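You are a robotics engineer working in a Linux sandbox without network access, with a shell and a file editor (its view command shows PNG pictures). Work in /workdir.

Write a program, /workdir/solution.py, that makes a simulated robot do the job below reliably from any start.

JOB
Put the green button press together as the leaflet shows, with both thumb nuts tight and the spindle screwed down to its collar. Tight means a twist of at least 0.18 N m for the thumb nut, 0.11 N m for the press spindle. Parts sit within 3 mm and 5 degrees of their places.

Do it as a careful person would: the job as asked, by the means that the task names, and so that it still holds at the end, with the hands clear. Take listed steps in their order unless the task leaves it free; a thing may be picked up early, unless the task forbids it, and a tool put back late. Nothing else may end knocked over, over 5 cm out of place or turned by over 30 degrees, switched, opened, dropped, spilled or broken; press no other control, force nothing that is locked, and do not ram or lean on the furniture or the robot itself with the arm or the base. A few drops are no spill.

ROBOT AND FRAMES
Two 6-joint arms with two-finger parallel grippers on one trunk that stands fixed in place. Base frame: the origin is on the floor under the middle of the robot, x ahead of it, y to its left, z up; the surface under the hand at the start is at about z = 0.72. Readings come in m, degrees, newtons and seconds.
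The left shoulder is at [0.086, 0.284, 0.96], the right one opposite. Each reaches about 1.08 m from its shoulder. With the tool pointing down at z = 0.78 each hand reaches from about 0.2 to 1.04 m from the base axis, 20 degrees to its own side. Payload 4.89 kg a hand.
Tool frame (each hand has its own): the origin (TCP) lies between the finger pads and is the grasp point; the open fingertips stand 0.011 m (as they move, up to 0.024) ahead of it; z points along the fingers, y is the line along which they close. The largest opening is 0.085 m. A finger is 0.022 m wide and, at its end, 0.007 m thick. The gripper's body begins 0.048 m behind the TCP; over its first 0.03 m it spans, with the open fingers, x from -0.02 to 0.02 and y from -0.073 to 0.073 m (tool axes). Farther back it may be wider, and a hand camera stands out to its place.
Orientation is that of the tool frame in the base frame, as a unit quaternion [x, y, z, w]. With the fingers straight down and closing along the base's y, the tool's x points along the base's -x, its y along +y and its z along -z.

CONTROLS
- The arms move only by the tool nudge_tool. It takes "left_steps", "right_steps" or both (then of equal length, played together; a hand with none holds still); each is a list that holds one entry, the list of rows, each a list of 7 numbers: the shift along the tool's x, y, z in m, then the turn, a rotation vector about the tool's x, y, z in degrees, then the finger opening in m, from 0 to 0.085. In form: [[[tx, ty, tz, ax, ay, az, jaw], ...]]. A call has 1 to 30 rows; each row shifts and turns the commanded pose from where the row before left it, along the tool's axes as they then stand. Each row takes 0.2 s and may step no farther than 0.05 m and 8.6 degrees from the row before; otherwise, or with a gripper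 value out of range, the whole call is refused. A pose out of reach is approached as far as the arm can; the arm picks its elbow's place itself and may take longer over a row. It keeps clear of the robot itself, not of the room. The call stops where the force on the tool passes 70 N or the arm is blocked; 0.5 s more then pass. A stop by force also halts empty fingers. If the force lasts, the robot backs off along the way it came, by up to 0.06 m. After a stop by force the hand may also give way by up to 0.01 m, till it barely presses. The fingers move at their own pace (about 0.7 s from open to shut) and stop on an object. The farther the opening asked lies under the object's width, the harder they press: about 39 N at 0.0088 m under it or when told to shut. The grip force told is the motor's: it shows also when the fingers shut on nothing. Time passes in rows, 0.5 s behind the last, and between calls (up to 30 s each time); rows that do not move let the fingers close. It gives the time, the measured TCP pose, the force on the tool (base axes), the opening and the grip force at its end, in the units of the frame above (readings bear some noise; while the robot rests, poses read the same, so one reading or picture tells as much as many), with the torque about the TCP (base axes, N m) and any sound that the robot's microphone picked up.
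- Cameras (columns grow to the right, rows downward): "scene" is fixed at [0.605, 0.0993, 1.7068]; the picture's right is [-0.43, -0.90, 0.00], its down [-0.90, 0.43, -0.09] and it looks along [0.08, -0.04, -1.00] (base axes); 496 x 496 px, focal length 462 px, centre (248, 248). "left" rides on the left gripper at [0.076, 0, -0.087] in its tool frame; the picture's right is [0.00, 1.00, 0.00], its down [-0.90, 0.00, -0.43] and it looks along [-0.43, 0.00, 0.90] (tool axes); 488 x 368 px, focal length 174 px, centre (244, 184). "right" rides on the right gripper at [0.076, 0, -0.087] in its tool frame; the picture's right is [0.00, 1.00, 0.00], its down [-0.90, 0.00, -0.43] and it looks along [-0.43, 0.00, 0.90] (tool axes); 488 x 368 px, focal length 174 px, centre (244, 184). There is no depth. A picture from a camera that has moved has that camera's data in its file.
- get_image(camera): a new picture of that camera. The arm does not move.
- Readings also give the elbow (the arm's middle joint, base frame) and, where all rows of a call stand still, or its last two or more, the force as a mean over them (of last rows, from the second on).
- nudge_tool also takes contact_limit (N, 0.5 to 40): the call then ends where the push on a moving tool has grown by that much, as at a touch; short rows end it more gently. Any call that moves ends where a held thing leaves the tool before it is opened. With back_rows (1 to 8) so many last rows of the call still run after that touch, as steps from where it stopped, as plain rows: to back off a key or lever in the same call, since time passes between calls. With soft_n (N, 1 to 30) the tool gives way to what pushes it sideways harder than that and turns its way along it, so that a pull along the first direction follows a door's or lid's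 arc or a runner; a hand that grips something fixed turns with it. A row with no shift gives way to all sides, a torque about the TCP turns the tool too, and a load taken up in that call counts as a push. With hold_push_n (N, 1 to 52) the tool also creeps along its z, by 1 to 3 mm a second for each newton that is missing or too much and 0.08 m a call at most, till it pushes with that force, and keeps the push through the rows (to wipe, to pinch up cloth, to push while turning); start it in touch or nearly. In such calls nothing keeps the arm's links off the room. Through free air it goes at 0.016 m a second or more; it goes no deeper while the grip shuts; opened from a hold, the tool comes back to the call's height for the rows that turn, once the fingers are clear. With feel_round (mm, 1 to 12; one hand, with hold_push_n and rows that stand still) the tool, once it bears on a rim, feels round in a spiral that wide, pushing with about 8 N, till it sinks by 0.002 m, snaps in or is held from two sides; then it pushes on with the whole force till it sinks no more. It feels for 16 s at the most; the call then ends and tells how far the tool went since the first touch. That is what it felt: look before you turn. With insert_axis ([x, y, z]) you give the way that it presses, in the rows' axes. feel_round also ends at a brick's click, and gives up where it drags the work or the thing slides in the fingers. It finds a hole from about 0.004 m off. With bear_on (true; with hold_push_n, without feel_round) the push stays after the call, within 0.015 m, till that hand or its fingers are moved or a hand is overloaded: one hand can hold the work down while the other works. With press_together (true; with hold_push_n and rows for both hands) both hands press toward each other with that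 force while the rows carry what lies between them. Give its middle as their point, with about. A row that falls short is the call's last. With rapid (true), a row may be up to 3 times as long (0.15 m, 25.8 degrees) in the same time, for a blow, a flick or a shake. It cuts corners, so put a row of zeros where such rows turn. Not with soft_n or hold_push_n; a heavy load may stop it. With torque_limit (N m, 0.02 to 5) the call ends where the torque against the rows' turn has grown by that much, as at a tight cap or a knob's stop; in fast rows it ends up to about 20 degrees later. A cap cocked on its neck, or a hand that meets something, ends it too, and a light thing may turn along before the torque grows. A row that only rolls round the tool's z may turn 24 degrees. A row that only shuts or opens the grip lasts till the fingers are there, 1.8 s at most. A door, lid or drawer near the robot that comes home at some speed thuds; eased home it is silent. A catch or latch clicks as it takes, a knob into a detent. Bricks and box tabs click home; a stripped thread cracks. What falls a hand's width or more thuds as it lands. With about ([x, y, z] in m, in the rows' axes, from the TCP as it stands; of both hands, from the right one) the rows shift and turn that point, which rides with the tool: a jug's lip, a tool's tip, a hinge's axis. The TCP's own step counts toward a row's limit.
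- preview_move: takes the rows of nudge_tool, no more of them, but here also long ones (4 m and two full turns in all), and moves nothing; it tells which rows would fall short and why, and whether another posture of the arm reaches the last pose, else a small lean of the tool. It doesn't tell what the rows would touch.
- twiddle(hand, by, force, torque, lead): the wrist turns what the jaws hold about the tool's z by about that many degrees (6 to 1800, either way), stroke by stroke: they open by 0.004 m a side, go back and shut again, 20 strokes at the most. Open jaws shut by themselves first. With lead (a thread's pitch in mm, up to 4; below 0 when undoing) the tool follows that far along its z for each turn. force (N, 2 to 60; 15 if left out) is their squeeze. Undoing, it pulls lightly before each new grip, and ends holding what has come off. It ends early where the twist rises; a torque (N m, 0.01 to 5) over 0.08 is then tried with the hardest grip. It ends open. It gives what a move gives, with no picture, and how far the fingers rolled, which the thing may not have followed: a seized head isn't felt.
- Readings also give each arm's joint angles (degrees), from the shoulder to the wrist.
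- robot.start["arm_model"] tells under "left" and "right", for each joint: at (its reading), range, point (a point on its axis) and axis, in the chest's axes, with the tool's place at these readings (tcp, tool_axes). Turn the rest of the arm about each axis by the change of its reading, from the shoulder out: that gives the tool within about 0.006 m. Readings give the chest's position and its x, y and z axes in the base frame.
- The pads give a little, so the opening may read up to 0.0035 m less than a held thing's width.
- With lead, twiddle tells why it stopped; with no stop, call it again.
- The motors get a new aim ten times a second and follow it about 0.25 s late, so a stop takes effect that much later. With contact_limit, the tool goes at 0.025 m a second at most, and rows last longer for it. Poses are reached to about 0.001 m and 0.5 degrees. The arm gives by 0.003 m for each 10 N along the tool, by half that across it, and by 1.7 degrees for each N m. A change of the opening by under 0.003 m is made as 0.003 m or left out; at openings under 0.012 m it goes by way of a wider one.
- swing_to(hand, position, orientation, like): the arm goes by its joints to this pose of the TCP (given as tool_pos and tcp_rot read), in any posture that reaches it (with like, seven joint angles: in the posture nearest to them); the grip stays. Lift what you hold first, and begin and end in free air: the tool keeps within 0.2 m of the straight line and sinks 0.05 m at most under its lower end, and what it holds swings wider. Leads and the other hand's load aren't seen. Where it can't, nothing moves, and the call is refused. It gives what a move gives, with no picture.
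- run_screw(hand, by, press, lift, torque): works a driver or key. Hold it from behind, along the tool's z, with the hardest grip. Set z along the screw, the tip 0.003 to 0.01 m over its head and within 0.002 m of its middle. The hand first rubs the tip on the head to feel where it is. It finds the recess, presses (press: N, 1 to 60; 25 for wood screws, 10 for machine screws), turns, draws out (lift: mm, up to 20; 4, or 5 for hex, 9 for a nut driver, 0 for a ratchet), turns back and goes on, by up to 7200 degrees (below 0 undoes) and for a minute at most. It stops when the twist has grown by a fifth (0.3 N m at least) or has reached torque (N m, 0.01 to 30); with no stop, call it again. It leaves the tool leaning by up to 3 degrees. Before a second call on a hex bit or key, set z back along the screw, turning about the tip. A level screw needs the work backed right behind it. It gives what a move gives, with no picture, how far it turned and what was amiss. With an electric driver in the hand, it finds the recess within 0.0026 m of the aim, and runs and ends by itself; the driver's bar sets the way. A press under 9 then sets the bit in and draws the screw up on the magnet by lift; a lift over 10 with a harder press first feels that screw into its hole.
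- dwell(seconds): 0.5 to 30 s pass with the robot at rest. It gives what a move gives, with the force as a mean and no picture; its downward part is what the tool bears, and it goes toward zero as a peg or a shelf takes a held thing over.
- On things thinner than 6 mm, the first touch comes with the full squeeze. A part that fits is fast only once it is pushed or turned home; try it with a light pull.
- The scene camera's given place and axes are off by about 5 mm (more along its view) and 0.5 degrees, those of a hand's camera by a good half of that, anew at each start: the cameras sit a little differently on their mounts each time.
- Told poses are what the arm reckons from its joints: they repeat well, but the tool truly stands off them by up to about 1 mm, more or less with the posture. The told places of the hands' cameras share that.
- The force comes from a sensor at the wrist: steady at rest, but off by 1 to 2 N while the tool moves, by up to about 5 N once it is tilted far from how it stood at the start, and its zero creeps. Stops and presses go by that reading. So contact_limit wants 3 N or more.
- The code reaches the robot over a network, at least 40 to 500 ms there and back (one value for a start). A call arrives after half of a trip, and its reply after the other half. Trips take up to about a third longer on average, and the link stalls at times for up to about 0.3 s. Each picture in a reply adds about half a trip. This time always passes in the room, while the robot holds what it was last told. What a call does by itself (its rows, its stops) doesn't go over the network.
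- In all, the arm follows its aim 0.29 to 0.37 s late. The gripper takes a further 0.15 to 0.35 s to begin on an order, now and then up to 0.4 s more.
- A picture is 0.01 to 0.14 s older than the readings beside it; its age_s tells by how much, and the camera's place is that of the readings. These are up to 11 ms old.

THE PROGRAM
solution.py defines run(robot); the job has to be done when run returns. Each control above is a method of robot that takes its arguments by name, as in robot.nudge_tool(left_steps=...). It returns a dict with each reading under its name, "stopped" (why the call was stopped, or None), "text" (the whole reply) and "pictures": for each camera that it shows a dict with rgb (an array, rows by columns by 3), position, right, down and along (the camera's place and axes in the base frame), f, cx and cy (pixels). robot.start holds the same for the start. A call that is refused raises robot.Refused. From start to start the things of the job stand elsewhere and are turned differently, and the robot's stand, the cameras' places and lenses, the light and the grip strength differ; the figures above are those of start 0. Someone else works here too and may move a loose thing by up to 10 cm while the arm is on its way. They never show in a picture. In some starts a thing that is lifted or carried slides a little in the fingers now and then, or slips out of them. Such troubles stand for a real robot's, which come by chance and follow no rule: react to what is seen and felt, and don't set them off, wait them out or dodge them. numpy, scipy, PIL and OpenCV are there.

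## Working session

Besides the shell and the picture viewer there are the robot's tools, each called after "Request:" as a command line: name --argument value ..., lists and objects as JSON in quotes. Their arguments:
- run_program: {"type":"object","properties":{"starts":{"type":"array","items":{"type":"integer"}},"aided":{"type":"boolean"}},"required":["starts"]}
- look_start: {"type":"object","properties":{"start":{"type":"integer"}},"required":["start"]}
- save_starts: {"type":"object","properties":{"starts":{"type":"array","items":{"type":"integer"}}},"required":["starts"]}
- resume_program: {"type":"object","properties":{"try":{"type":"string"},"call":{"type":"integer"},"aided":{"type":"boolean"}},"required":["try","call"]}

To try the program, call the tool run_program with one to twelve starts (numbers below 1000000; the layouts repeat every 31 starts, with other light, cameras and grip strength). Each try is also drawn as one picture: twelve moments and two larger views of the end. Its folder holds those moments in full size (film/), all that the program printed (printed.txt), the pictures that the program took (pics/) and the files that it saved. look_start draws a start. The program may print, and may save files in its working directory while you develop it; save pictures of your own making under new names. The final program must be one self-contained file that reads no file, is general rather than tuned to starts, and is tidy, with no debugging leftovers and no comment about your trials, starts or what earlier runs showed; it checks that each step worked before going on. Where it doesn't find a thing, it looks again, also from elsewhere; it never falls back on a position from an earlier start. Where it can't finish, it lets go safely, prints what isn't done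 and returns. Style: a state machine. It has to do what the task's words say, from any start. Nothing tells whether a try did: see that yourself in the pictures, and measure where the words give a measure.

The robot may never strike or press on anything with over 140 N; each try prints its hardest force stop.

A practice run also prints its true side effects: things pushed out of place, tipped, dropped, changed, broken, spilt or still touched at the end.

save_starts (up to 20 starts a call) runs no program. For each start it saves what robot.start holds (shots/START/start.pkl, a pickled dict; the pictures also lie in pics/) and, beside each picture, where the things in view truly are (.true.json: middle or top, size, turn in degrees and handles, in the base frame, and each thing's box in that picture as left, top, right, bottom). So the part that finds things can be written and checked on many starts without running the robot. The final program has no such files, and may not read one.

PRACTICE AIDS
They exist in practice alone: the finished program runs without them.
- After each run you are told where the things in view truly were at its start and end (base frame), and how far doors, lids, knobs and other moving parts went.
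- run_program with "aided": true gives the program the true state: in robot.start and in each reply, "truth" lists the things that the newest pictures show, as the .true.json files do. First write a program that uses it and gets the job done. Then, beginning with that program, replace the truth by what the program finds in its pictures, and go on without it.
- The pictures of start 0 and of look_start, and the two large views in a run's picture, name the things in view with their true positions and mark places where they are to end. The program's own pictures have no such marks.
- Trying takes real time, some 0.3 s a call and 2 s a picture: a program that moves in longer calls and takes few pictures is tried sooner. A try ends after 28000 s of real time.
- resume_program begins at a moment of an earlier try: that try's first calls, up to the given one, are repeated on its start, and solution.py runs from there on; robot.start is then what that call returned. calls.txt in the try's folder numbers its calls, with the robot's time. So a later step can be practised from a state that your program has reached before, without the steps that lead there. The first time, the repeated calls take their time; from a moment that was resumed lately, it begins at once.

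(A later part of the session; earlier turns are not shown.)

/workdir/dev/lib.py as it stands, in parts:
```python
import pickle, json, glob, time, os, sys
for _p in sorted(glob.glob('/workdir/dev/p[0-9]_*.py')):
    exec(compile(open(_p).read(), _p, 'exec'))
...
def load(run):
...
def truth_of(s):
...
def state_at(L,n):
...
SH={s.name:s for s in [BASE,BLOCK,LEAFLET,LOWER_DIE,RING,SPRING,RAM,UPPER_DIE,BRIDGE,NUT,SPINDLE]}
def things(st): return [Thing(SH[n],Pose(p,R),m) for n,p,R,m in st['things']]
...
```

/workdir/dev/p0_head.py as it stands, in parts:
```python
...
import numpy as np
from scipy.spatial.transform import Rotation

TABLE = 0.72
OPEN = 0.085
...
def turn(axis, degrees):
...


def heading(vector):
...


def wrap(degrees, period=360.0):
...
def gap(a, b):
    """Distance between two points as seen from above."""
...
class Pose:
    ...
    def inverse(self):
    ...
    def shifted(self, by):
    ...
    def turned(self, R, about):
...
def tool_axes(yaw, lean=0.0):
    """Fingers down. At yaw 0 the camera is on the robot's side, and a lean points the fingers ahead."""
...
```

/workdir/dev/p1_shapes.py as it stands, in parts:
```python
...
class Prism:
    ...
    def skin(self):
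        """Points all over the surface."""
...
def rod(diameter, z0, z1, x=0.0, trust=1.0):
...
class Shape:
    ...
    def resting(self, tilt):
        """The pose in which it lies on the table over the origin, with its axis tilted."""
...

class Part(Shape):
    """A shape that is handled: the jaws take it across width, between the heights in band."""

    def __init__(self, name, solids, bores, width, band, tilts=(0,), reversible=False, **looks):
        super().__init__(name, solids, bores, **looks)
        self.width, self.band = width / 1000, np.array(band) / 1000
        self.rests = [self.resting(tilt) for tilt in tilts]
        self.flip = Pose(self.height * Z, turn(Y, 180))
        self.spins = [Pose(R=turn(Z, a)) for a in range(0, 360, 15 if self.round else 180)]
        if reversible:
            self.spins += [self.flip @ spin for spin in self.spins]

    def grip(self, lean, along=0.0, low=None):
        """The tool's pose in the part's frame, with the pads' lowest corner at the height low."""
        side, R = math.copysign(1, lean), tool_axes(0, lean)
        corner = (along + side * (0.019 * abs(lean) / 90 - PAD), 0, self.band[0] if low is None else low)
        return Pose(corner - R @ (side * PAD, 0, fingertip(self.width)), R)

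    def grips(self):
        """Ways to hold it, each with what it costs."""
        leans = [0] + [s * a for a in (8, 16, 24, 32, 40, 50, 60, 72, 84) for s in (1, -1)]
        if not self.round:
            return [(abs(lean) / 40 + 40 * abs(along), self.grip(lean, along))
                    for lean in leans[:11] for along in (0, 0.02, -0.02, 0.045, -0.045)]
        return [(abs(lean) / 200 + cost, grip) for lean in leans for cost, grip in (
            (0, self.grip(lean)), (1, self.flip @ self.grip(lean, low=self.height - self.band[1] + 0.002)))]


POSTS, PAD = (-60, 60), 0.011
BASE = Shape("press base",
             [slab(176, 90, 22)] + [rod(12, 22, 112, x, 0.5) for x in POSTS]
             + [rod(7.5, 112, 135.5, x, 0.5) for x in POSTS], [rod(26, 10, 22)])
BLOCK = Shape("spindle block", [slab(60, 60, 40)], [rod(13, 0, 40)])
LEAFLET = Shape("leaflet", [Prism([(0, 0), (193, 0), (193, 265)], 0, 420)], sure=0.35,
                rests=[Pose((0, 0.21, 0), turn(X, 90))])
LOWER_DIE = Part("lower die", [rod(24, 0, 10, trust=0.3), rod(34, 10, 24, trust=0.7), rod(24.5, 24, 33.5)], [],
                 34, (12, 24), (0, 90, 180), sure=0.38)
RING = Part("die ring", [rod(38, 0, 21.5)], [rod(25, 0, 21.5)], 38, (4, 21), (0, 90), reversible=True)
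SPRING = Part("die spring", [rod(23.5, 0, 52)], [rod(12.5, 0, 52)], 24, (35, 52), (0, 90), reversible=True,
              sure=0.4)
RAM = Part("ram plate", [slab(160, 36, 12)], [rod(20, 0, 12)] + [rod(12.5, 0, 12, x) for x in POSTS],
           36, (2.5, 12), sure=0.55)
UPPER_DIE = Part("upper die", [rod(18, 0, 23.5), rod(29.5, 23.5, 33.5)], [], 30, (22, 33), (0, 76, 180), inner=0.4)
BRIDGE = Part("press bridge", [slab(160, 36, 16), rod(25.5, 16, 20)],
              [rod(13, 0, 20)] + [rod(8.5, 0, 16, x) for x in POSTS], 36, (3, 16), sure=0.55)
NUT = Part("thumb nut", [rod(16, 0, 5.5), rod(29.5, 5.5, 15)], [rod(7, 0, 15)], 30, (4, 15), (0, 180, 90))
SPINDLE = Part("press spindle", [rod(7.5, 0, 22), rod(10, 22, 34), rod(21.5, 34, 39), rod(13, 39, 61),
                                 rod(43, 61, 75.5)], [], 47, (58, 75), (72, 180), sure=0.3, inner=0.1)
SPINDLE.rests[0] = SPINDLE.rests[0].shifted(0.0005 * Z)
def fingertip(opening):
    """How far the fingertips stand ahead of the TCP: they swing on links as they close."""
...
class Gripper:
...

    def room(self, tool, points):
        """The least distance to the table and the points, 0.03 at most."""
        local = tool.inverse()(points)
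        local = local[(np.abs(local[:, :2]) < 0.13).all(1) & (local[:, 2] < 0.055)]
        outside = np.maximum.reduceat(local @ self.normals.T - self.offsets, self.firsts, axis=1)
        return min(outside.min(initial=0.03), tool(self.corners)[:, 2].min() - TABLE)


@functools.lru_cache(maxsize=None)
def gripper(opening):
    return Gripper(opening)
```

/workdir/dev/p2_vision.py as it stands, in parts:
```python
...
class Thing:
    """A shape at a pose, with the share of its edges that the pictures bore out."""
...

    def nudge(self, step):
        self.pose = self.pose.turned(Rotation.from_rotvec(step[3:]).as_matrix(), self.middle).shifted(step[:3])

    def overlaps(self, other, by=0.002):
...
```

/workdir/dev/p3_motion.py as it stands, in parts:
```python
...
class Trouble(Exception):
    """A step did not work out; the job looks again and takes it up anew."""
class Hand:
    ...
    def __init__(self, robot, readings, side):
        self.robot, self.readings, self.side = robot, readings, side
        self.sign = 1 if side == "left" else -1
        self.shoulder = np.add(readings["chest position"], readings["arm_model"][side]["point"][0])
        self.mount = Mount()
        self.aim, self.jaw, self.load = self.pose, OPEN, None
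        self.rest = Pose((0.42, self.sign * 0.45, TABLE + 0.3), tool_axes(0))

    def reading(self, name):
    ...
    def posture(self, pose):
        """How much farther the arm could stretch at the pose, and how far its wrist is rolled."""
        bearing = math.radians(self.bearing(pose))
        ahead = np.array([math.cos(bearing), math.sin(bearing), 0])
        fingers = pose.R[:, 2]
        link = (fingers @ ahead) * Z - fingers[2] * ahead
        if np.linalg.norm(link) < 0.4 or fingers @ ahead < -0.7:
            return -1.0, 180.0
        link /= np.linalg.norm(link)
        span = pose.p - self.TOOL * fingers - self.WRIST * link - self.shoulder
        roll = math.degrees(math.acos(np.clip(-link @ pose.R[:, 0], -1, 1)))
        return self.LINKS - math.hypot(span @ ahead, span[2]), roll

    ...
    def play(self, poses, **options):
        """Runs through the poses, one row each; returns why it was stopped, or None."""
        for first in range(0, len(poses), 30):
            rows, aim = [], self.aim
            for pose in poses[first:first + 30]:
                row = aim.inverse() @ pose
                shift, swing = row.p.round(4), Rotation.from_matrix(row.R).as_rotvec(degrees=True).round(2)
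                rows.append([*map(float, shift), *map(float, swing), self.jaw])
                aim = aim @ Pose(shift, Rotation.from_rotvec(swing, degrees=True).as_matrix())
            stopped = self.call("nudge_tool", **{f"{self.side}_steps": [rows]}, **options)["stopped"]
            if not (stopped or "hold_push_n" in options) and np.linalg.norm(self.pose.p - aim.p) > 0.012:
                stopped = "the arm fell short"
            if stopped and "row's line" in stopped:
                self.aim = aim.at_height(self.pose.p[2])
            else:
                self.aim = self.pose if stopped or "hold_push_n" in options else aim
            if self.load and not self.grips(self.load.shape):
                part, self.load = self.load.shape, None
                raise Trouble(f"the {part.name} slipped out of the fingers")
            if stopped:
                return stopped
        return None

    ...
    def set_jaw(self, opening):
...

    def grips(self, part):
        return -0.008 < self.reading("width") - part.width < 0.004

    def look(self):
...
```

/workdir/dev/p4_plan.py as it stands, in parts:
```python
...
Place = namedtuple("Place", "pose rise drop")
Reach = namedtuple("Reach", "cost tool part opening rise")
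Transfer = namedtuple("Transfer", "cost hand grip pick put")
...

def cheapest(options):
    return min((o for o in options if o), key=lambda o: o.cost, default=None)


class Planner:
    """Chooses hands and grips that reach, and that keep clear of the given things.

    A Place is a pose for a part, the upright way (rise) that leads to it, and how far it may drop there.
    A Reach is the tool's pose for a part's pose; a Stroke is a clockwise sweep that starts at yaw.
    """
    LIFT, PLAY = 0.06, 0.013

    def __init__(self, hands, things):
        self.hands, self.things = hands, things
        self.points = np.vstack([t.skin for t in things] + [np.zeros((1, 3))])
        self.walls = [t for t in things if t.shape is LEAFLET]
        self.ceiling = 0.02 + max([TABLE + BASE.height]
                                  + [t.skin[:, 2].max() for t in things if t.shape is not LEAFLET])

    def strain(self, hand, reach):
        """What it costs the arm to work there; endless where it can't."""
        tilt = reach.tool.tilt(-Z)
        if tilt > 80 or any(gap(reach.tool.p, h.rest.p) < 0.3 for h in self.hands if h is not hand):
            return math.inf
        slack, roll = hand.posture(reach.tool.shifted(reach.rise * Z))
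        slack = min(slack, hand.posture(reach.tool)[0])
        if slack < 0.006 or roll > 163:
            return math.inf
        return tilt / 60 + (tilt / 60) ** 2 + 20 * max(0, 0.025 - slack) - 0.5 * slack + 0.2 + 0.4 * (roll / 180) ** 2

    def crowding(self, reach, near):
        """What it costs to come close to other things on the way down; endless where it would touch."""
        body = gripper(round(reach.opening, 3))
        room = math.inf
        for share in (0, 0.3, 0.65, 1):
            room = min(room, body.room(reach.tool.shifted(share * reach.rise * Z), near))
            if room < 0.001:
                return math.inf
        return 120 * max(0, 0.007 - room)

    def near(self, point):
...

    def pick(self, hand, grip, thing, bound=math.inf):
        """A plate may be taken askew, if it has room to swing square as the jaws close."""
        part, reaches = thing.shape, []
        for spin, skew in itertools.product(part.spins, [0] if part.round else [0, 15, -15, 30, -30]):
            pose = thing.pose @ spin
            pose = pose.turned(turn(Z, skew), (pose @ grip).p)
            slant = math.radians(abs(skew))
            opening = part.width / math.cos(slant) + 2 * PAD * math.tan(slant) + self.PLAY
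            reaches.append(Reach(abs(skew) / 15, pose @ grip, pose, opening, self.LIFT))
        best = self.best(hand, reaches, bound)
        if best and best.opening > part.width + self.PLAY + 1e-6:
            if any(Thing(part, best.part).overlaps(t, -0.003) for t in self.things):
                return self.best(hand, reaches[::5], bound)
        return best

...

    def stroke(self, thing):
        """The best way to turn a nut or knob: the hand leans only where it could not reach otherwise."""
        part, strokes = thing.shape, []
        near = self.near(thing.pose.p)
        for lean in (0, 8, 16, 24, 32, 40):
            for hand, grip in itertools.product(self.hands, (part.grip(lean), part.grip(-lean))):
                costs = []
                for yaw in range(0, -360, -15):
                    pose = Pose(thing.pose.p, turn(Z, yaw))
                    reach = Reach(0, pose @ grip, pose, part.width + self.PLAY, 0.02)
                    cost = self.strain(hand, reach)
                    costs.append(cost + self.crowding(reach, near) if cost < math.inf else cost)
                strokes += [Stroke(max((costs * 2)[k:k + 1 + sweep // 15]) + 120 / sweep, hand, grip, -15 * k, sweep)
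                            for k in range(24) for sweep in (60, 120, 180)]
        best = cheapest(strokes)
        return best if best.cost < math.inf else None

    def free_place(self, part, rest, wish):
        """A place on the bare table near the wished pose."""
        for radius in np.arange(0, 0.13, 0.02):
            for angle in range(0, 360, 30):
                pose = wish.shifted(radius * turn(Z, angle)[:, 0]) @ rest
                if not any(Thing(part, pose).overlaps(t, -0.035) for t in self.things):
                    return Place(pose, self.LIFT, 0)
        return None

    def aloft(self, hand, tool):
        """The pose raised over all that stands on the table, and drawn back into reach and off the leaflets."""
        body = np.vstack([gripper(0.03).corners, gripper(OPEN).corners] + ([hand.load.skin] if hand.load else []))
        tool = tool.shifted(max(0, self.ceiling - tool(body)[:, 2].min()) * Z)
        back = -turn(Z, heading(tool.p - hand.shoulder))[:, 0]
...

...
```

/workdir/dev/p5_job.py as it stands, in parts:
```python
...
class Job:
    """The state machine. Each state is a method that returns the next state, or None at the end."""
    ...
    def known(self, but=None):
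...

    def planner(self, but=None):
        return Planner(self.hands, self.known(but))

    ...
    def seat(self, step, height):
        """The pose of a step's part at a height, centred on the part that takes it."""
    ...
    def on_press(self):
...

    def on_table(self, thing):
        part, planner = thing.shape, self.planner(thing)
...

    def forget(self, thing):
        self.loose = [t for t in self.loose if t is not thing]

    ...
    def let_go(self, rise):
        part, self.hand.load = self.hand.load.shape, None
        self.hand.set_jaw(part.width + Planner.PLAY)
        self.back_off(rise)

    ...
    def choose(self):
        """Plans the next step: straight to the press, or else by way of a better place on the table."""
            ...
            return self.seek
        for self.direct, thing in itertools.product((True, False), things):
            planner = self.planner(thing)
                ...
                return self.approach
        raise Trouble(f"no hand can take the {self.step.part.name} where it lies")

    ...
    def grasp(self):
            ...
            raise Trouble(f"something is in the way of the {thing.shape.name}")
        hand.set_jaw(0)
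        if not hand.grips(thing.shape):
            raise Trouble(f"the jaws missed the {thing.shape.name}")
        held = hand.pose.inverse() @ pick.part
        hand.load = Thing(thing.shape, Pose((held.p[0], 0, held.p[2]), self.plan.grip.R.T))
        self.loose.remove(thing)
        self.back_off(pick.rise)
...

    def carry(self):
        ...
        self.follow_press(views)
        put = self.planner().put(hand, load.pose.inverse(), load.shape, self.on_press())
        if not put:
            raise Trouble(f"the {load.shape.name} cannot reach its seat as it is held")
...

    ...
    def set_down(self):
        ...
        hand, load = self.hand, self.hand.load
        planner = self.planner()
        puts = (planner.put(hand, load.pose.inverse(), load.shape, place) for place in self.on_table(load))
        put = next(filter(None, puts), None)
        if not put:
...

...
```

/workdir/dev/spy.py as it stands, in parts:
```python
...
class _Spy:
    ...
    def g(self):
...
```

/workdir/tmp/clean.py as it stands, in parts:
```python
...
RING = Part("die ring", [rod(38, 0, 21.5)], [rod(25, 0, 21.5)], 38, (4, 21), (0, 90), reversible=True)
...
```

View /workdir/tmp/m.png

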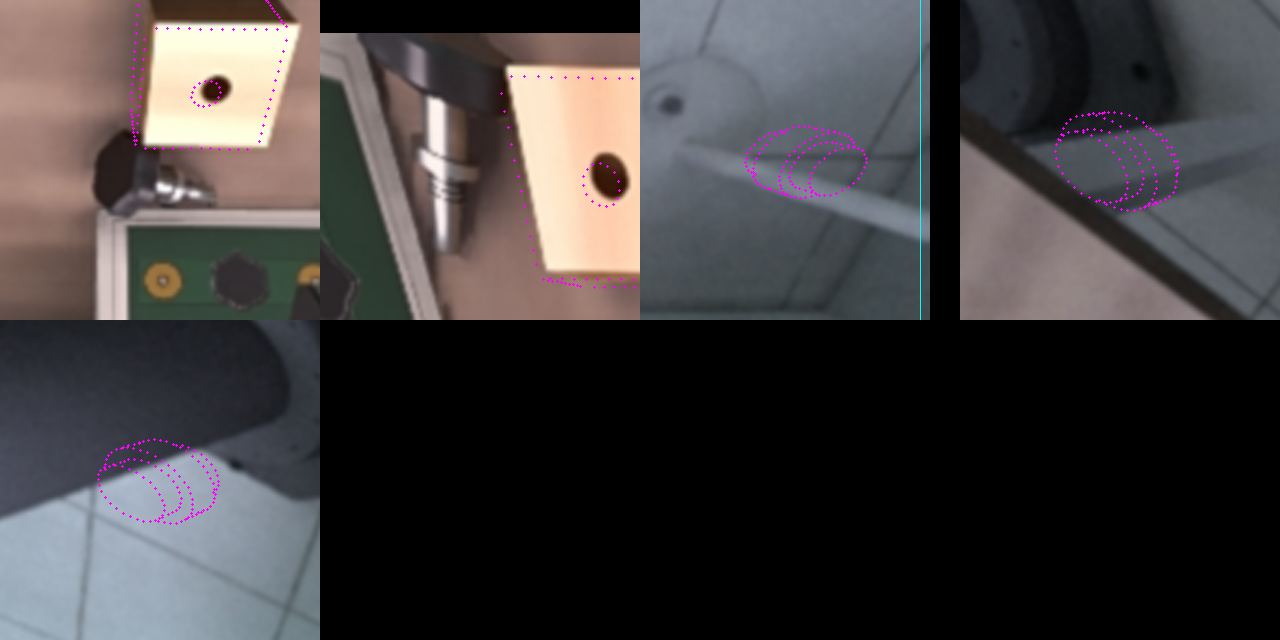

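```bash
cd /workdir; cp -r dev tmp/dev_018; python3 - <<'E'
def edit(p):
    global s,path
    path='/workdir/dev/'+p; s=open(path).read()
def rep(a,b):
    global s
    assert s.count(a)==1,a
    s=s.replace(a,b)
def between(a,b,new):
    global s
    i=s.index(a); j=s.index(b,i); s=s[:i]+new+s[j:]
def save(): open(path,'w').write(s)

edit('p0_head.py')
rep("from scipy.spatial.transform","from scipy.spatial import cKDTree\nfrom scipy.spatial.transform")
save()

edit('p1_shapes.py')
between("class Part(Shape):","POSTS, PAD",'''Grip = namedtuple("Grip", "cost pose width")


class Part(Shape):
    """A shape that is handled. A hold is a width and two heights between which the jaws may take it there.

    The first hold is the usual one, the others are for a part that is hard to get at.
    """

    def __init__(self, name, solids, bores, holds, tilts=(0,), reversible=False, **looks):
        super().__init__(name, solids, bores, **looks)
        self.holds, self.reversible = np.array(holds) / 1000, reversible
        self.width = self.holds[0, 0]
        self.rests = [self.resting(tilt) for tilt in tilts]
        self.flip = Pose(self.height * Z, turn(Y, 180))

    @functools.lru_cache(maxsize=None)
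    def spins(self, fine):
        """The turns that leave it as it is."""
        spins = [Pose(R=turn(Z, a)) for a in range(0, 360, 180 if not self.round else 5 if fine else 15)]
        return spins + [self.flip @ spin for spin in spins if self.reversible]

    @staticmethod
    def grip(width, low, lean, along=0.0):
        """The tool's pose in the part's frame, with the pads' lowest corner at the height low."""
        side, R = math.copysign(1, lean), tool_axes(0, lean)
        corner = (along + side * (0.019 * abs(lean) / 90 - PAD), 0, low)
        return Pose(corner - R @ (side * PAD, 0, fingertip(width)), R)

    @functools.lru_cache(maxsize=None)
    def grips(self, fine):
        """The ways to hold it: from the top, from the bottom, or end to end."""
        leans = range(-88, 89, 4) if fine else [0] + [s * a for a in LEANS for s in (1, -1)]
        grips = []
        for (rank, (width, low, high)), lean in itertools.product(enumerate(self.holds[:None if fine else 1]), leans):
            if not self.round:
                grips += [Grip(abs(lean) / 40 + 40 * abs(along), self.grip(width, low, lean, along), width)
                          for along in (0, 0.02, -0.02, 0.045, -0.045) if abs(lean) <= 40]
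                continue
            grips.append(Grip(rank + abs(lean) / 200, self.grip(width, low, lean), width))
            if not self.reversible:
                pose = self.flip @ self.grip(width, self.height - high + 0.002, lean)
                grips.append(Grip(rank + 1 + abs(lean) / 200, pose, width))
        if self.round and self.height < 0.06:
            tool = (0.006 - fingertip(self.height)) * X + self.height / 2 * Z
            grips += [Grip(1, Pose(tool, np.c_[side * Y, side * Z, X]), self.height) for side in (1, -1)]
        return [g for g in grips if gripper(round(g.width, 3) + 0.004).distance(g.pose, self.skin) > 0]


LEANS = (8, 16, 24, 32, 40, 45, 50, 60, 72, 84)
''')
rep("                 34, (12, 24), (0, 90, 180), sure=0.38)","                 [(34, 12, 24), (24.5, 25, 33.5)], (0, 90, 180), sure=0.38)")
rep("[rod(25, 0, 21.5)], 38, (4, 21), (0, 90), reversible=True)","[rod(25, 0, 21.5)], [(38, 4, 21), (38, 11, 21)], (0, 90),\n            reversible=True)")
rep("24, (35, 52), (0, 90), reversible=True,\n              sure=0.4)","[(24, 35, 52), (24, 15, 52)], (0, 90),\n              reversible=True, sure=0.4)")
rep("36, (2.5, 12), sure","[(36, 2.5, 12)], sure")
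rep("[], 30, (22, 33), (0, 76, 180), inner=0.4)","[], [(30, 22, 33), (18, 2, 22)],\n                 (0, 76, 180), inner=0.4)")
rep("36, (3, 16), sure","[(36, 3, 16)], sure")
rep("30, (4, 15), (0, 180, 90))","[(30, 4, 15)], (0, 90, 180))")
rep("[], 47, (58, 75), (72, 180), sure=0.3, inner=0.1)","[], [(47, 58, 75), (21.5, 26, 50)], (72, 180),\n               sure=0.3, inner=0.1)")
between("    def room(self, tool, points):","\n\n@functools",'''    def distance(self, tool, points):
        """The least distance to the points, 0.03 at most."""
        local = tool.inverse()(points)
        local = local[(np.abs(local[:, :2]) < 0.13).all(1) & (local[:, 2] < 0.055)]
        return np.maximum.reduceat(local @ self.normals.T - self.offsets, self.firsts, axis=1).min(initial=0.03)

    def room(self, tool, points):
        """The least distance to the table and the points."""
        over_table = tool(self.corners)[:, 2].min() - TABLE
        return min(over_table, self.distance(tool, points)) if over_table > 0 else over_table
''')
save()

edit('p3_motion.py')
rep("self.aim, self.jaw, self.load = self.pose, OPEN, None","self.aim, self.jaw = self.pose, OPEN\n        self.load, self.span = None, 0.0")
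rep('''        span = pose.p - self.TOOL * fingers - self.WRIST * link - self.shoulder
''','''        wrist = pose.p - self.TOOL * fingers - self.WRIST * link
        if wrist[2] < TABLE + 0.11:
            return -1.0, 180.0
        arm = wrist - self.shoulder
''')
rep("math.hypot(span @ ahead, span[2])","math.hypot(arm @ ahead, arm[2])")
rep("not self.grips(self.load.shape):","not self.holds():")
rep('''    def grips(self, part):
        return -0.008 < self.reading("width") - part.width < 0.004
''','''    def holds(self):
        return -0.007 < self.reading("width") - self.span < 0.004

    def close_on(self, part, width):
        self.span = width
        self.set_jaw(0)
        if not self.holds():
            raise Trouble(f"the jaws missed the {part.name}")
''')
save()

edit('p4_plan.py')
between("def cheapest","class Planner","")
rep('''    def __init__(self, hands, things):
        self.hands, self.things = hands, things
''','''    def __init__(self, hands, things, fine=False):
        self.hands, self.things, self.fine = hands, things, fine
''')
rep("if room < 0.001:","if room < (0 if self.fine else 0.001):")
rep("if slack < 0.006 or","if slack < (0.003 if self.fine else 0.006) or")
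between("    def pick(self","    def stroke",'''    def pick(self, hand, grip, thing):
        """A plate may be taken askew, if it has room to swing square as the jaws close."""
        part, reaches = thing.shape, []
        for spin, skew in itertools.product(part.spins(self.fine), [0] if part.round else [0, 15, -15, 30, -30]):
            pose = thing.pose @ spin
            pose = pose.turned(turn(Z, skew), (pose @ grip.pose).p)
            slant = math.radians(abs(skew))
            opening = grip.width / math.cos(slant) + 2 * PAD * math.tan(slant) + self.PLAY
            reaches.append(Reach(abs(skew) / 15, pose @ grip.pose, pose, opening, self.LIFT))
        best = self.best(hand, reaches)
        if best and best.opening > grip.width + self.PLAY + 1e-6:
            if any(Thing(part, best.part).overlaps(t, -0.003) for t in self.things):
                return self.best(hand, reaches[::5])
        return best

    def picks(self, thing):
        """All ways to take the thing up, the best first."""
        picks = []
        for grip, hand in itertools.product(thing.shape.grips(self.fine), self.hands):
            pick = self.pick(hand, grip, thing)
            if pick:
                picks.append(Transfer(grip.cost + pick.cost, hand, grip, pick, None))
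        return sorted(picks, key=lambda p: p.cost)

    def put(self, hand, grip, part, place, bound=math.inf):
        reaches = []
        for spin, drop in itertools.product(part.spins(self.fine), np.linspace(0, place.drop, 4 if place.drop else 1)):
            pose = (place.pose @ spin).shifted(drop * Z)
            reaches.append(Reach(20 * drop, pose @ grip.pose, pose, grip.width + self.PLAY, place.rise - drop))
        return self.best(hand, reaches, bound)

    def transfer(self, picks, part, place):
        """The best of the picks for bringing the part to the place."""
        best, bound = None, math.inf
        for pick in picks:
            put = pick.cost < bound and self.put(pick.hand, pick.grip, part, place, bound - pick.cost)
            if put:
                bound = pick.cost + put.cost
                best = pick._replace(cost=bound, put=put)
        return best

''')
rep("the hand leans only where it could not reach otherwise.","the hand leans only where it could not reach otherwise.")
rep("itertools.product(self.hands, (part.grip(lean), part.grip(-lean))):","itertools.product(self.hands, [part.grip(*part.holds[0, :2], a) for a in (lean, -lean)]):")
rep("        best = cheapest(strokes)\n","        best = min(strokes, key=lambda s: s.cost)\n")
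between("    def free_place","    def aloft",'''    def free_places(self, part, bench):
        """Roomy places on the table before the press, for the part's usual rest and then for its next one."""
        taken = cKDTree(self.points[:, :2])
        spots = list(itertools.product(np.arange(-0.25, -0.12, 0.02), np.arange(-0.14, 0.15, 0.02), [0]))
        for rest, yaw in itertools.product(part.rests[:2], (180, 135, 225, 90, 270)):
            poses = [bench @ Pose(spot, turn(Z, yaw)) @ rest for spot in spots]
            rooms = [min(0.1, taken.query(pose(part.skin[::7])[:, :2])[0].min()) - 0.05 * gap(spot, (-0.19, 0))
                     for pose, spot in zip(poses, spots)]
            if max(rooms) > 0.005:
                yield Place(poses[np.argmax(rooms)], self.LIFT, 0)

    def down_to(self, hand, tool):
        """The pose as near to this one as the open hand can come from above, with room to spare."""
        pose = self.aloft(hand, tool)
        while pose.p[2] > tool.p[2] + 0.005:
            lower = pose.shifted(-0.01 * Z)
            if gripper(OPEN).room(lower, self.near(lower.p)) < 0.02 or hand.posture(lower)[0] < 0.005:
                break
            pose = lower
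        return pose

''')
save()

edit('p5_job.py')
rep('''    def planner(self, but=None):
        return Planner(self.hands, self.known(but))''','''    def planner(self, but=None, fine=False):
        return Planner(self.hands, self.known(but), fine)''')
between("    def on_table(self","    def forget","")
rep('''        part, self.hand.load = self.hand.load.shape, None
        self.hand.set_jaw(part.width + Planner.PLAY)
''','''        self.hand.load = None
        self.hand.set_jaw(self.hand.span + Planner.PLAY)
''')
between("        for self.direct, thing in itertools","        raise Trouble(f\"no hand can take",'''        for fine, thing in itertools.product((False, True), things):
            planner, part = self.planner(thing, fine), thing.shape
            picks = planner.picks(thing)
            press = [self.on_press()] if thing.rests_as_usual() else []
            for place in itertools.chain(press, planner.free_places(part, self.bench)):
                self.plan = planner.transfer(picks, part, place)
                if self.plan:
                    self.thing, self.direct = thing, any(place is p for p in press)
                    return self.approach
''')
between("        hand.set_jaw(0)\n        if not hand.grips(thing.shape)","        self.loose.remove(thing)",'''        hand.close_on(thing.shape, self.plan.grip.width)
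        held, centred = hand.pose.inverse() @ pick.part, self.plan.grip.pose.inverse()
        hand.load = Thing(thing.shape, Pose((held.p[0], centred.p[1], held.p[2]), centred.R))
''')
rep('''        put = self.planner().put(hand, load.pose.inverse(), load.shape, self.on_press())
''','''        grip = Grip(0, load.pose.inverse(), hand.span)
        put = self.planner(fine=True).put(hand, grip, load.shape, self.on_press())
''')
rep('''            hand.set_jaw(0)
            if not hand.grips(step.part):
                raise Trouble(f"the jaws missed the {step.part.name}")
''','''            hand.close_on(step.part, width)
''')
rep('''        planner = self.planner()
        puts = (planner.put(hand, load.pose.inverse(), load.shape, place) for place in self.on_table(load))
''','''        planner, grip = self.planner(fine=True), Grip(0, load.pose.inverse(), hand.span)
        puts = (planner.put(hand, grip, load.shape, place) for place in planner.free_places(load.shape, self.bench))
''')
save()

edit('p2_vision.py')
rep('''    def nudge(self''','''    def rests_as_usual(self):
        tilt = min(self.pose.tilt(), 180 - self.pose.tilt()) if self.shape.reversible else self.pose.tilt()
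        return abs(tilt - self.shape.rests[0].tilt()) < 25

    def nudge(self''')
save()
E
cat > tmp/a8.py <<'E'
exec(open('/workdir/dev/lib.py').read())
rd=pickle.load(open('/workdir/shots/0/start.pkl','rb'))
class R: start=rd
def job_for(s,spin=None):
    J=Job(R); T=truth_of(s); things=[]
    for t in T:
        if t['name'] in SH and not any(q.shape.name==t['name'] and gap(q.middle,t['centre'])<0.015 for q in things):
            sh=SH[t['name']]; yaw=spin if sh is SPINDLE else t['yaw']
            things.append(Thing(sh,Pose((*t['centre'][:2],TABLE),turn(Z,yaw))@sh.rests[0]))
    if not any(t.shape is BASE for t in things):
        things.append(Thing(BASE,Pose({9:(.835,-.075,.72),20:(.785,.025,.72),21:(.835,.025,.72),28:(.935,.025,.72)}.get(s,(.8,0,.72)),turn(Z,90))))
    J.base=b=[t for t in things if t.shape is BASE][0]
    J.bench=F=Pose(b.pose.p,turn(Z,wrap(heading(b.pose.R[:,1]),180)))
    J.fixtures=[Thing(LEAFLET,F@Pose((0.16 if s==28 else 0.195,0.02,0))@LEAFLET.rests[0])]+[t for t in things if t.shape is BLOCK]
    J.loose=[t for t in things if t.shape not in (BASE,BLOCK)]
    return J
tl=lambda r:round(r.tool.tilt(-Z))
def step(J):
    out=''
    for k in range(5):
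        try: st=J.choose()
        except Trouble: return out+'FAIL'
        if st.__name__=='seek': return 'none'
        tr=J.plan; out+=f"{tr.hand.side[0]}{tl(tr.pick)}/{tl(tr.put)}:{tr.cost:.1f}"+('' if tr.grip.width==J.thing.shape.width else f'w{tr.grip.width*1000:.0f}')
        J.thing.pose=tr.put.part
        if J.direct: return out
        out+='>'
    return out+'LOOP'
def advance(J):
    p=J.step.part; c=[t for t in J.loose if t.shape is p]
    if c: J.forget(J.thing if J.thing in c else c[0])
    J.mounted.append(Thing(p,J.seat(J.step,J.step.home)))
if __name__=='__main__':
  for a in sys.argv[1:]:
    s,_,spin=a.partition(':'); J=job_for(int(s),float(spin or 0)); out=[]; t0=time.time()
    for k in range(10):
        out.append(step(J) if not spin or k==9 else ''); advance(J)
    print(a,*out,round(time.time()-t0),flush=True)
E
dev/build.sh; (python3 tmp/a8.py 28 0 17:90 17:80 17:270 > tmp/o1 2>&1 &); python3 tmp/a8.py 9 23 13 11:0 11:90 11:180 11:45; cat tmp/o1
```

```text
1300 /workdir/tmp/clean.py
9 r0/0:0.6 r0/0:0.4 r0/0:0.8 r0/0:0.7 r8/8:1.4 r16/16:1.4 l24/24:3.6 r0/0:0.5 r0/0:0.5 r40/32:2.4 4
23 l0/0:0.7 r40/40:3.6 l0/0:0.6 l0/0:0.6 l24/24:4.4 l0/0:0.5 l0/0:0.8 l0/0:0.4 l0/0:0.5 l40/32:2.5 4
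13 l0/0:0.7 r8/8:1.2 r8/8:0.9 l16/16:1.2 l0/0:0.7 r16/16:1.5 l0/0:0.5 r24/24:2.0 r8/8:1.2 r40/32:2.5 3
11:0          r24/76:4.9 2
11:90          r48/24:2.6 0
11:180          l28/24:3.9>r32/40:2.4 0
11:45          r18/60:3.6 0
28 r40/40:3.2 FAIL r16/16:1.4 l16/16:1.3 l32/32:4.6 r24/24:1.9 l40/40:4.1 r16/16:1.2 l16/16:1.3 r32/40:2.5 5
0 r0/0:0.7 l0/0:0.3 l0/0:0.6 l0/0:0.6 l0/0:0.7 l0/0:0.5 l0/0:0.7 r8/8:0.9 r0/0:0.4 l40/32:2.4 4
17:90          r30/45:2.6 0
17:80          r42/32:2.9 0
17:270          r6/68:5.6w22 2
```

```bash
cd /workdir; cat > tmp/c6.py <<'E'
__name__='x'; exec(open('/workdir/tmp/a8.py').read())
def job_at(run,n):
    L=load(run); st=state_at(L,n); T=things(st); J=Job(R)
    J.base=T[0]; J.bench=Pose(J.base.pose.p,turn(Z,wrap(heading(J.base.pose.R[:,1]),180)))
    J.fixtures=[t for t in T if t.shape in (LEAFLET,BLOCK)]; rest=[t for t in T[1:] if t not in J.fixtures]
    J.mounted=rest[:st['mounted']]; J.loose=rest[st['mounted']:]
    return J
if len(sys.argv)<2:
  J=job_at('018_start17',200)
  while len(J.mounted)<9: advance(J)
  print([(t.shape.name,t.pose.p*1000,t.middle*1000,t.pose.R[:,2]) for t in J.loose+J.fixtures])
  t0=time.time(); print(step(J),time.time()-t0)
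  print([(t['name'],t['centre'],t['yaw']) for t in truth_of(28)])
  J=job_for(28,0); step(J); advance(J)
  ring=[t for t in J.loose if t.shape is RING][0]; P=J.planner(ring,True)
  res=[]
  for g in RING.grips(True):
    for h in J.hands:
      for sp in RING.spins(True):
        pose=ring.pose@sp; tool=pose@g.pose
        if tool.tilt(-Z)>70: continue
        s0,roll=h.posture(tool)
        if s0<-0.003 or roll>170: continue
        s1=h.posture(tool.shifted(0.06*Z))[0]
        rooms=[gripper(round(g.width+0.013,3)).room(tool.shifted(k*0.06*Z),P.near(pose.p)) for k in (0,0.3,0.65,1)]
        res.append((min(min(rooms),s0-0.003,s1-0.003),h.side,round(tool.tilt(-Z)),round(heading(tool.R[:,2])),round(roll),round(s0*1000),round(s1*1000),np.round(np.array(rooms)*1000,1),g.cost))
  for r in sorted(res,key=lambda r:-r[0])[:12]: print(r)
E
python3 tmp/c6.py
```

```text
[('press spindle', array([ 964.58, -134.95,  724.07]), array([ 947.43, -166.49,  735.73]), array([-0.45, -0.84,  0.31])), ('leaflet', array([977.68, 215.14, 720.  ]), array([979.1 ,   5.15, 720.  ]), array([ 0.01, -1.  , -0.  ])), ('spindle block', array([ 874.66, -155.21,  720.  ]), array([ 874.66, -155.21,  740.  ]), array([-0.,  0.,  1.]))]
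r9/64:5.0w22 1.5965023040771484
[('lower die', [0.79, -0.247, 0.737], 41.0), ('die ring', [1.032, -0.01, 0.731], 46.0), ('die spring', [0.749, 0.032, 0.746], 44.0), ('die spring', [0.737, 0.088, 0.746], 97.0), ('ram plate', [0.825, 0.029, 0.726], -73.0), ('upper die', [0.925, -0.153, 0.737], -16.0), ('press bridge', [0.846, 0.266, 0.73], -152.0), ('thumb nut', [0.821, -0.165, 0.727], -169.0), ('thumb nut', [0.866, -0.103, 0.727], 89.0), ('press spindle', [0.689, -0.097, 0.736], 137.0), ('large flower button', [0.855, -0.369, 0.724], 106.0), ('brooch back', [0.84, -0.49, 0.735], -95.0), ('large flower button', [0.939, -0.371, 0.724], -125.0), ('brooch back', [0.84, -0.555, 0.735], 4.0)]
(np.float64(-0.002130901672627271), 'right', 40, 41, 157, 2, 6, array([-2.1, -2.1, -2.1,  0.1]), 0.2)
(np.float64(-0.002130901672627271), 'right', 40, 41, 23, 2, 6, array([-2.1, -2.1, -2.1,  0.1]), 0.2)
(np.float64(-0.002130901672627271), 'right', 40, 41, 157, 3, 7, array([-2.1, -2.1, -1.2,  0.1]), 1.2)
(np.float64(-0.002130901672627271), 'right', 40, 41, 23, 3, 7, array([-2.1, -2.1, -1.2,  0.1]), 1.2)
(np.float64(-0.0022574368037919373), 'right', 44, 41, 23, 9, 14, array([-2.3, -2.2, -2.1,  0.1]), 0.22)
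(np.float64(-0.0022574368037919512), 'right', 44, 41, 157, 9, 14, array([-2.3, -2.2, -2.1,  0.1]), 0.22)
(np.float64(-0.0025309193019784453), 'right', 44, 41, 157, 10, 15, array([-2.1, -2.5, -2. ,  0.1]), 1.22)
(np.float64(-0.0025309193019784453), 'right', 44, 41, 23, 10, 15, array([-2.1, -2.5, -2. ,  0.1]), 1.22)
(-0.0035263276158989916, 'left', 40, -19, 2, -1, 3, array([-2. , -3.4, -0.1,  8.7]), 1.2)
(np.float64(-0.0036400423221685067), 'left', 44, -14, 3, 4, 9, array([-3. , -3.6, -2. ,  3.1]), 1.22)
(-0.003880901185689509, 'right', 40, 46, 152, -1, 2, array([-0.6, -2.3,  1.1,  7.7]), 1.2)
(-0.003880901185689509, 'right', 40, 46, 28, -1, 2, array([-0.6, -2.3,  1.1,  7.7]), 1.2)
```

```bash
cd /workdir; cat > tmp/c7.py <<'E'
__name__='x'; exec(open('/workdir/tmp/a8.py').read())
J=job_for(28,0); step(J); advance(J)
ring=[t for t in J.loose if t.shape is RING][0]; P=J.planner(ring,True)
print(J.base.pose.p)
for h,az,lean in ((1,41,40),(1,36,40),(1,46,44),(1,30,40),(1,20,40),(1,5,44),(0,-19,40),(0,-14,44),(0,-24,40),(0,-30,40)):
  for sg in (1,-1):
    g=RING.grip(.038,.011,sg*lean); pose=Pose(ring.pose.p,turn(Z,az+(0 if sg>0 else 180))); tool=pose@g; G=gripper(0.051); o=[]
    for k in (0,0.3,0.65,1):
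        local=tool.shifted(k*0.06*Z).inverse()(P.near(pose.p))
        d=np.maximum.reduceat(local @ G.normals.T - G.offsets, G.firsts, axis=1); i,j=np.unravel_index(d.argmin(),d.shape)
        o.append(f'{d.min()*1000:.1f} s{j} {np.round(local[i]*1000)}')
    print(h,az,sg*lean,np.round(np.array(J.hands[h].posture(tool))*[1000,1]),*o)
E
python3 tmp/c7.py
```

```text
[0.94 0.03 0.72]
1 41 40 [ 3. 23.] -2.1 s7 [ 31.  39. -86.] -2.1 s7 [ 33.  39. -84.] -1.2 s7 [ 39.  39. -81.] 0.1 s7 [ 36.  41. -82.]
1 41 -40 [  3. 157.] -2.1 s7 [-31. -39. -86.] -2.1 s7 [-33. -39. -84.] -1.2 s7 [-39. -39. -81.] 0.1 s7 [-36. -41. -82.]
1 36 40 [ 6. 19.] -10.1 s7 [ 31.  31. -96.] -10.1 s7 [ 28.  31. -99.] -7.9 s7 [ 31.  33. -95.] -2.8 s7 [ 38.  33. -84.]
1 36 -40 [  6. 161.] -10.1 s7 [-31. -31. -96.] -10.1 s7 [-28. -31. -99.] -7.9 s7 [-31. -33. -95.] -2.8 s7 [-38. -33. -84.]
1 46 44 [ 6. 27.] -4.8 s3 [ 12.  52. -87.] -5.6 s3 [ 14.  52. -85.] -3.9 s3 [ 15.  52. -88.] 3.7 s3 [ 24.  52. -79.]
1 46 -44 [  6. 153.] -4.8 s6 [-12. -52. -87.] -5.6 s6 [-14. -52. -85.] -3.9 s6 [-15. -52. -88.] 3.7 s6 [-24. -52. -79.]
1 30 40 [ 8. 13.] -20.1 s7 [  18.   21. -115.] -17.9 s7 [  20.   23. -113.] -15.5 s7 [  26.   25. -101.] -2.3 s7 [ 39.  27. -84.]
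1 30 -40 [  8. 167.] -20.1 s7 [ -18.  -21. -115.] -17.9 s7 [ -20.  -23. -113.] -15.5 s7 [ -26.  -25. -101.] -2.3 s7 [-39. -27. -84.]
1 20 40 [8. 4.] -35.0 s7 [   5.    6. -134.] -26.9 s7 [  14.    9. -118.] -13.4 s7 [  28.    9. -102.] -8.0 s9 [ 46.   7. -90.]
1 20 -40 [  8. 176.] -35.0 s7 [  -5.   -6. -134.] -26.9 s7 [ -14.   -9. -118.] -13.4 s7 [ -28.   -9. -102.] -1.0 s8 [-47. -10. -91.]
1 5 44 [ 6. 10.] -30.5 s7 [  10.  -10. -116.] -28.3 s7 [  12.  -13. -115.] -22.2 s7 [  19.  -17. -103.] -7.6 s7 [ 33. -17. -88.]
1 5 -44 [  6. 170.] -30.5 s7 [ -10.   10. -116.] -28.3 s7 [ -12.   13. -115.] -22.2 s7 [ -19.   17. -103.] -7.6 s7 [-33.  17. -88.]
0 -19 40 [-1.  2.] -2.0 s6 [ 18. -55. -85.] -3.4 s6 [ 15. -55. -89.] -0.1 s6 [ 15. -55. -92.] 8.7 s6 [ 29. -55. -76.]
0 -19 -40 [ -1. 178.] -2.0 s3 [-18.  55. -85.] -3.4 s3 [-15.  55. -89.] -0.1 s3 [-15.  55. -92.] 8.7 s3 [-29.  55. -76.]
0 -14 44 [4. 3.] -3.0 s6 [ 14. -48. -89.] -3.6 s6 [ 16. -48. -87.] -2.0 s6 [ 16. -48. -90.] 3.1 s7 [ 33. -44. -77.]
0 -14 -44 [  4. 177.] -3.0 s3 [-14.  48. -89.] -3.6 s3 [-16.  48. -87.] -2.0 s3 [-16.  48. -90.] 3.1 s7 [-33.  44. -77.]
0 -24 40 [1. 6.] -5.1 s6 [ 14. -61. -82.] -6.3 s6 [ 12. -60. -86.] -3.6 s6 [ 16. -62. -83.] 4.9 s6 [ 25. -62. -73.]
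0 -24 -40 [  1. 174.] -5.1 s3 [-14.  61. -82.] -6.3 s3 [-12.  60. -86.] -3.6 s3 [-16.  62. -83.] 4.9 s3 [-25.  62. -73.]
0 -30 40 [ 0. 12.] -11.0 s7 [  30.   30. -155.] -2.5 s7 [  38.   33. -139.] 0.2 s6 [ 19. -66. -75.] 1.3 s6 [ 21. -67. -70.]
0 -30 -40 [  0. 168.] -11.0 s7 [ -30.  -30. -155.] -2.5 s7 [ -38.  -33. -139.] 0.2 s3 [-19.  66. -75.] 1.3 s3 [-21.  67. -70.]
```

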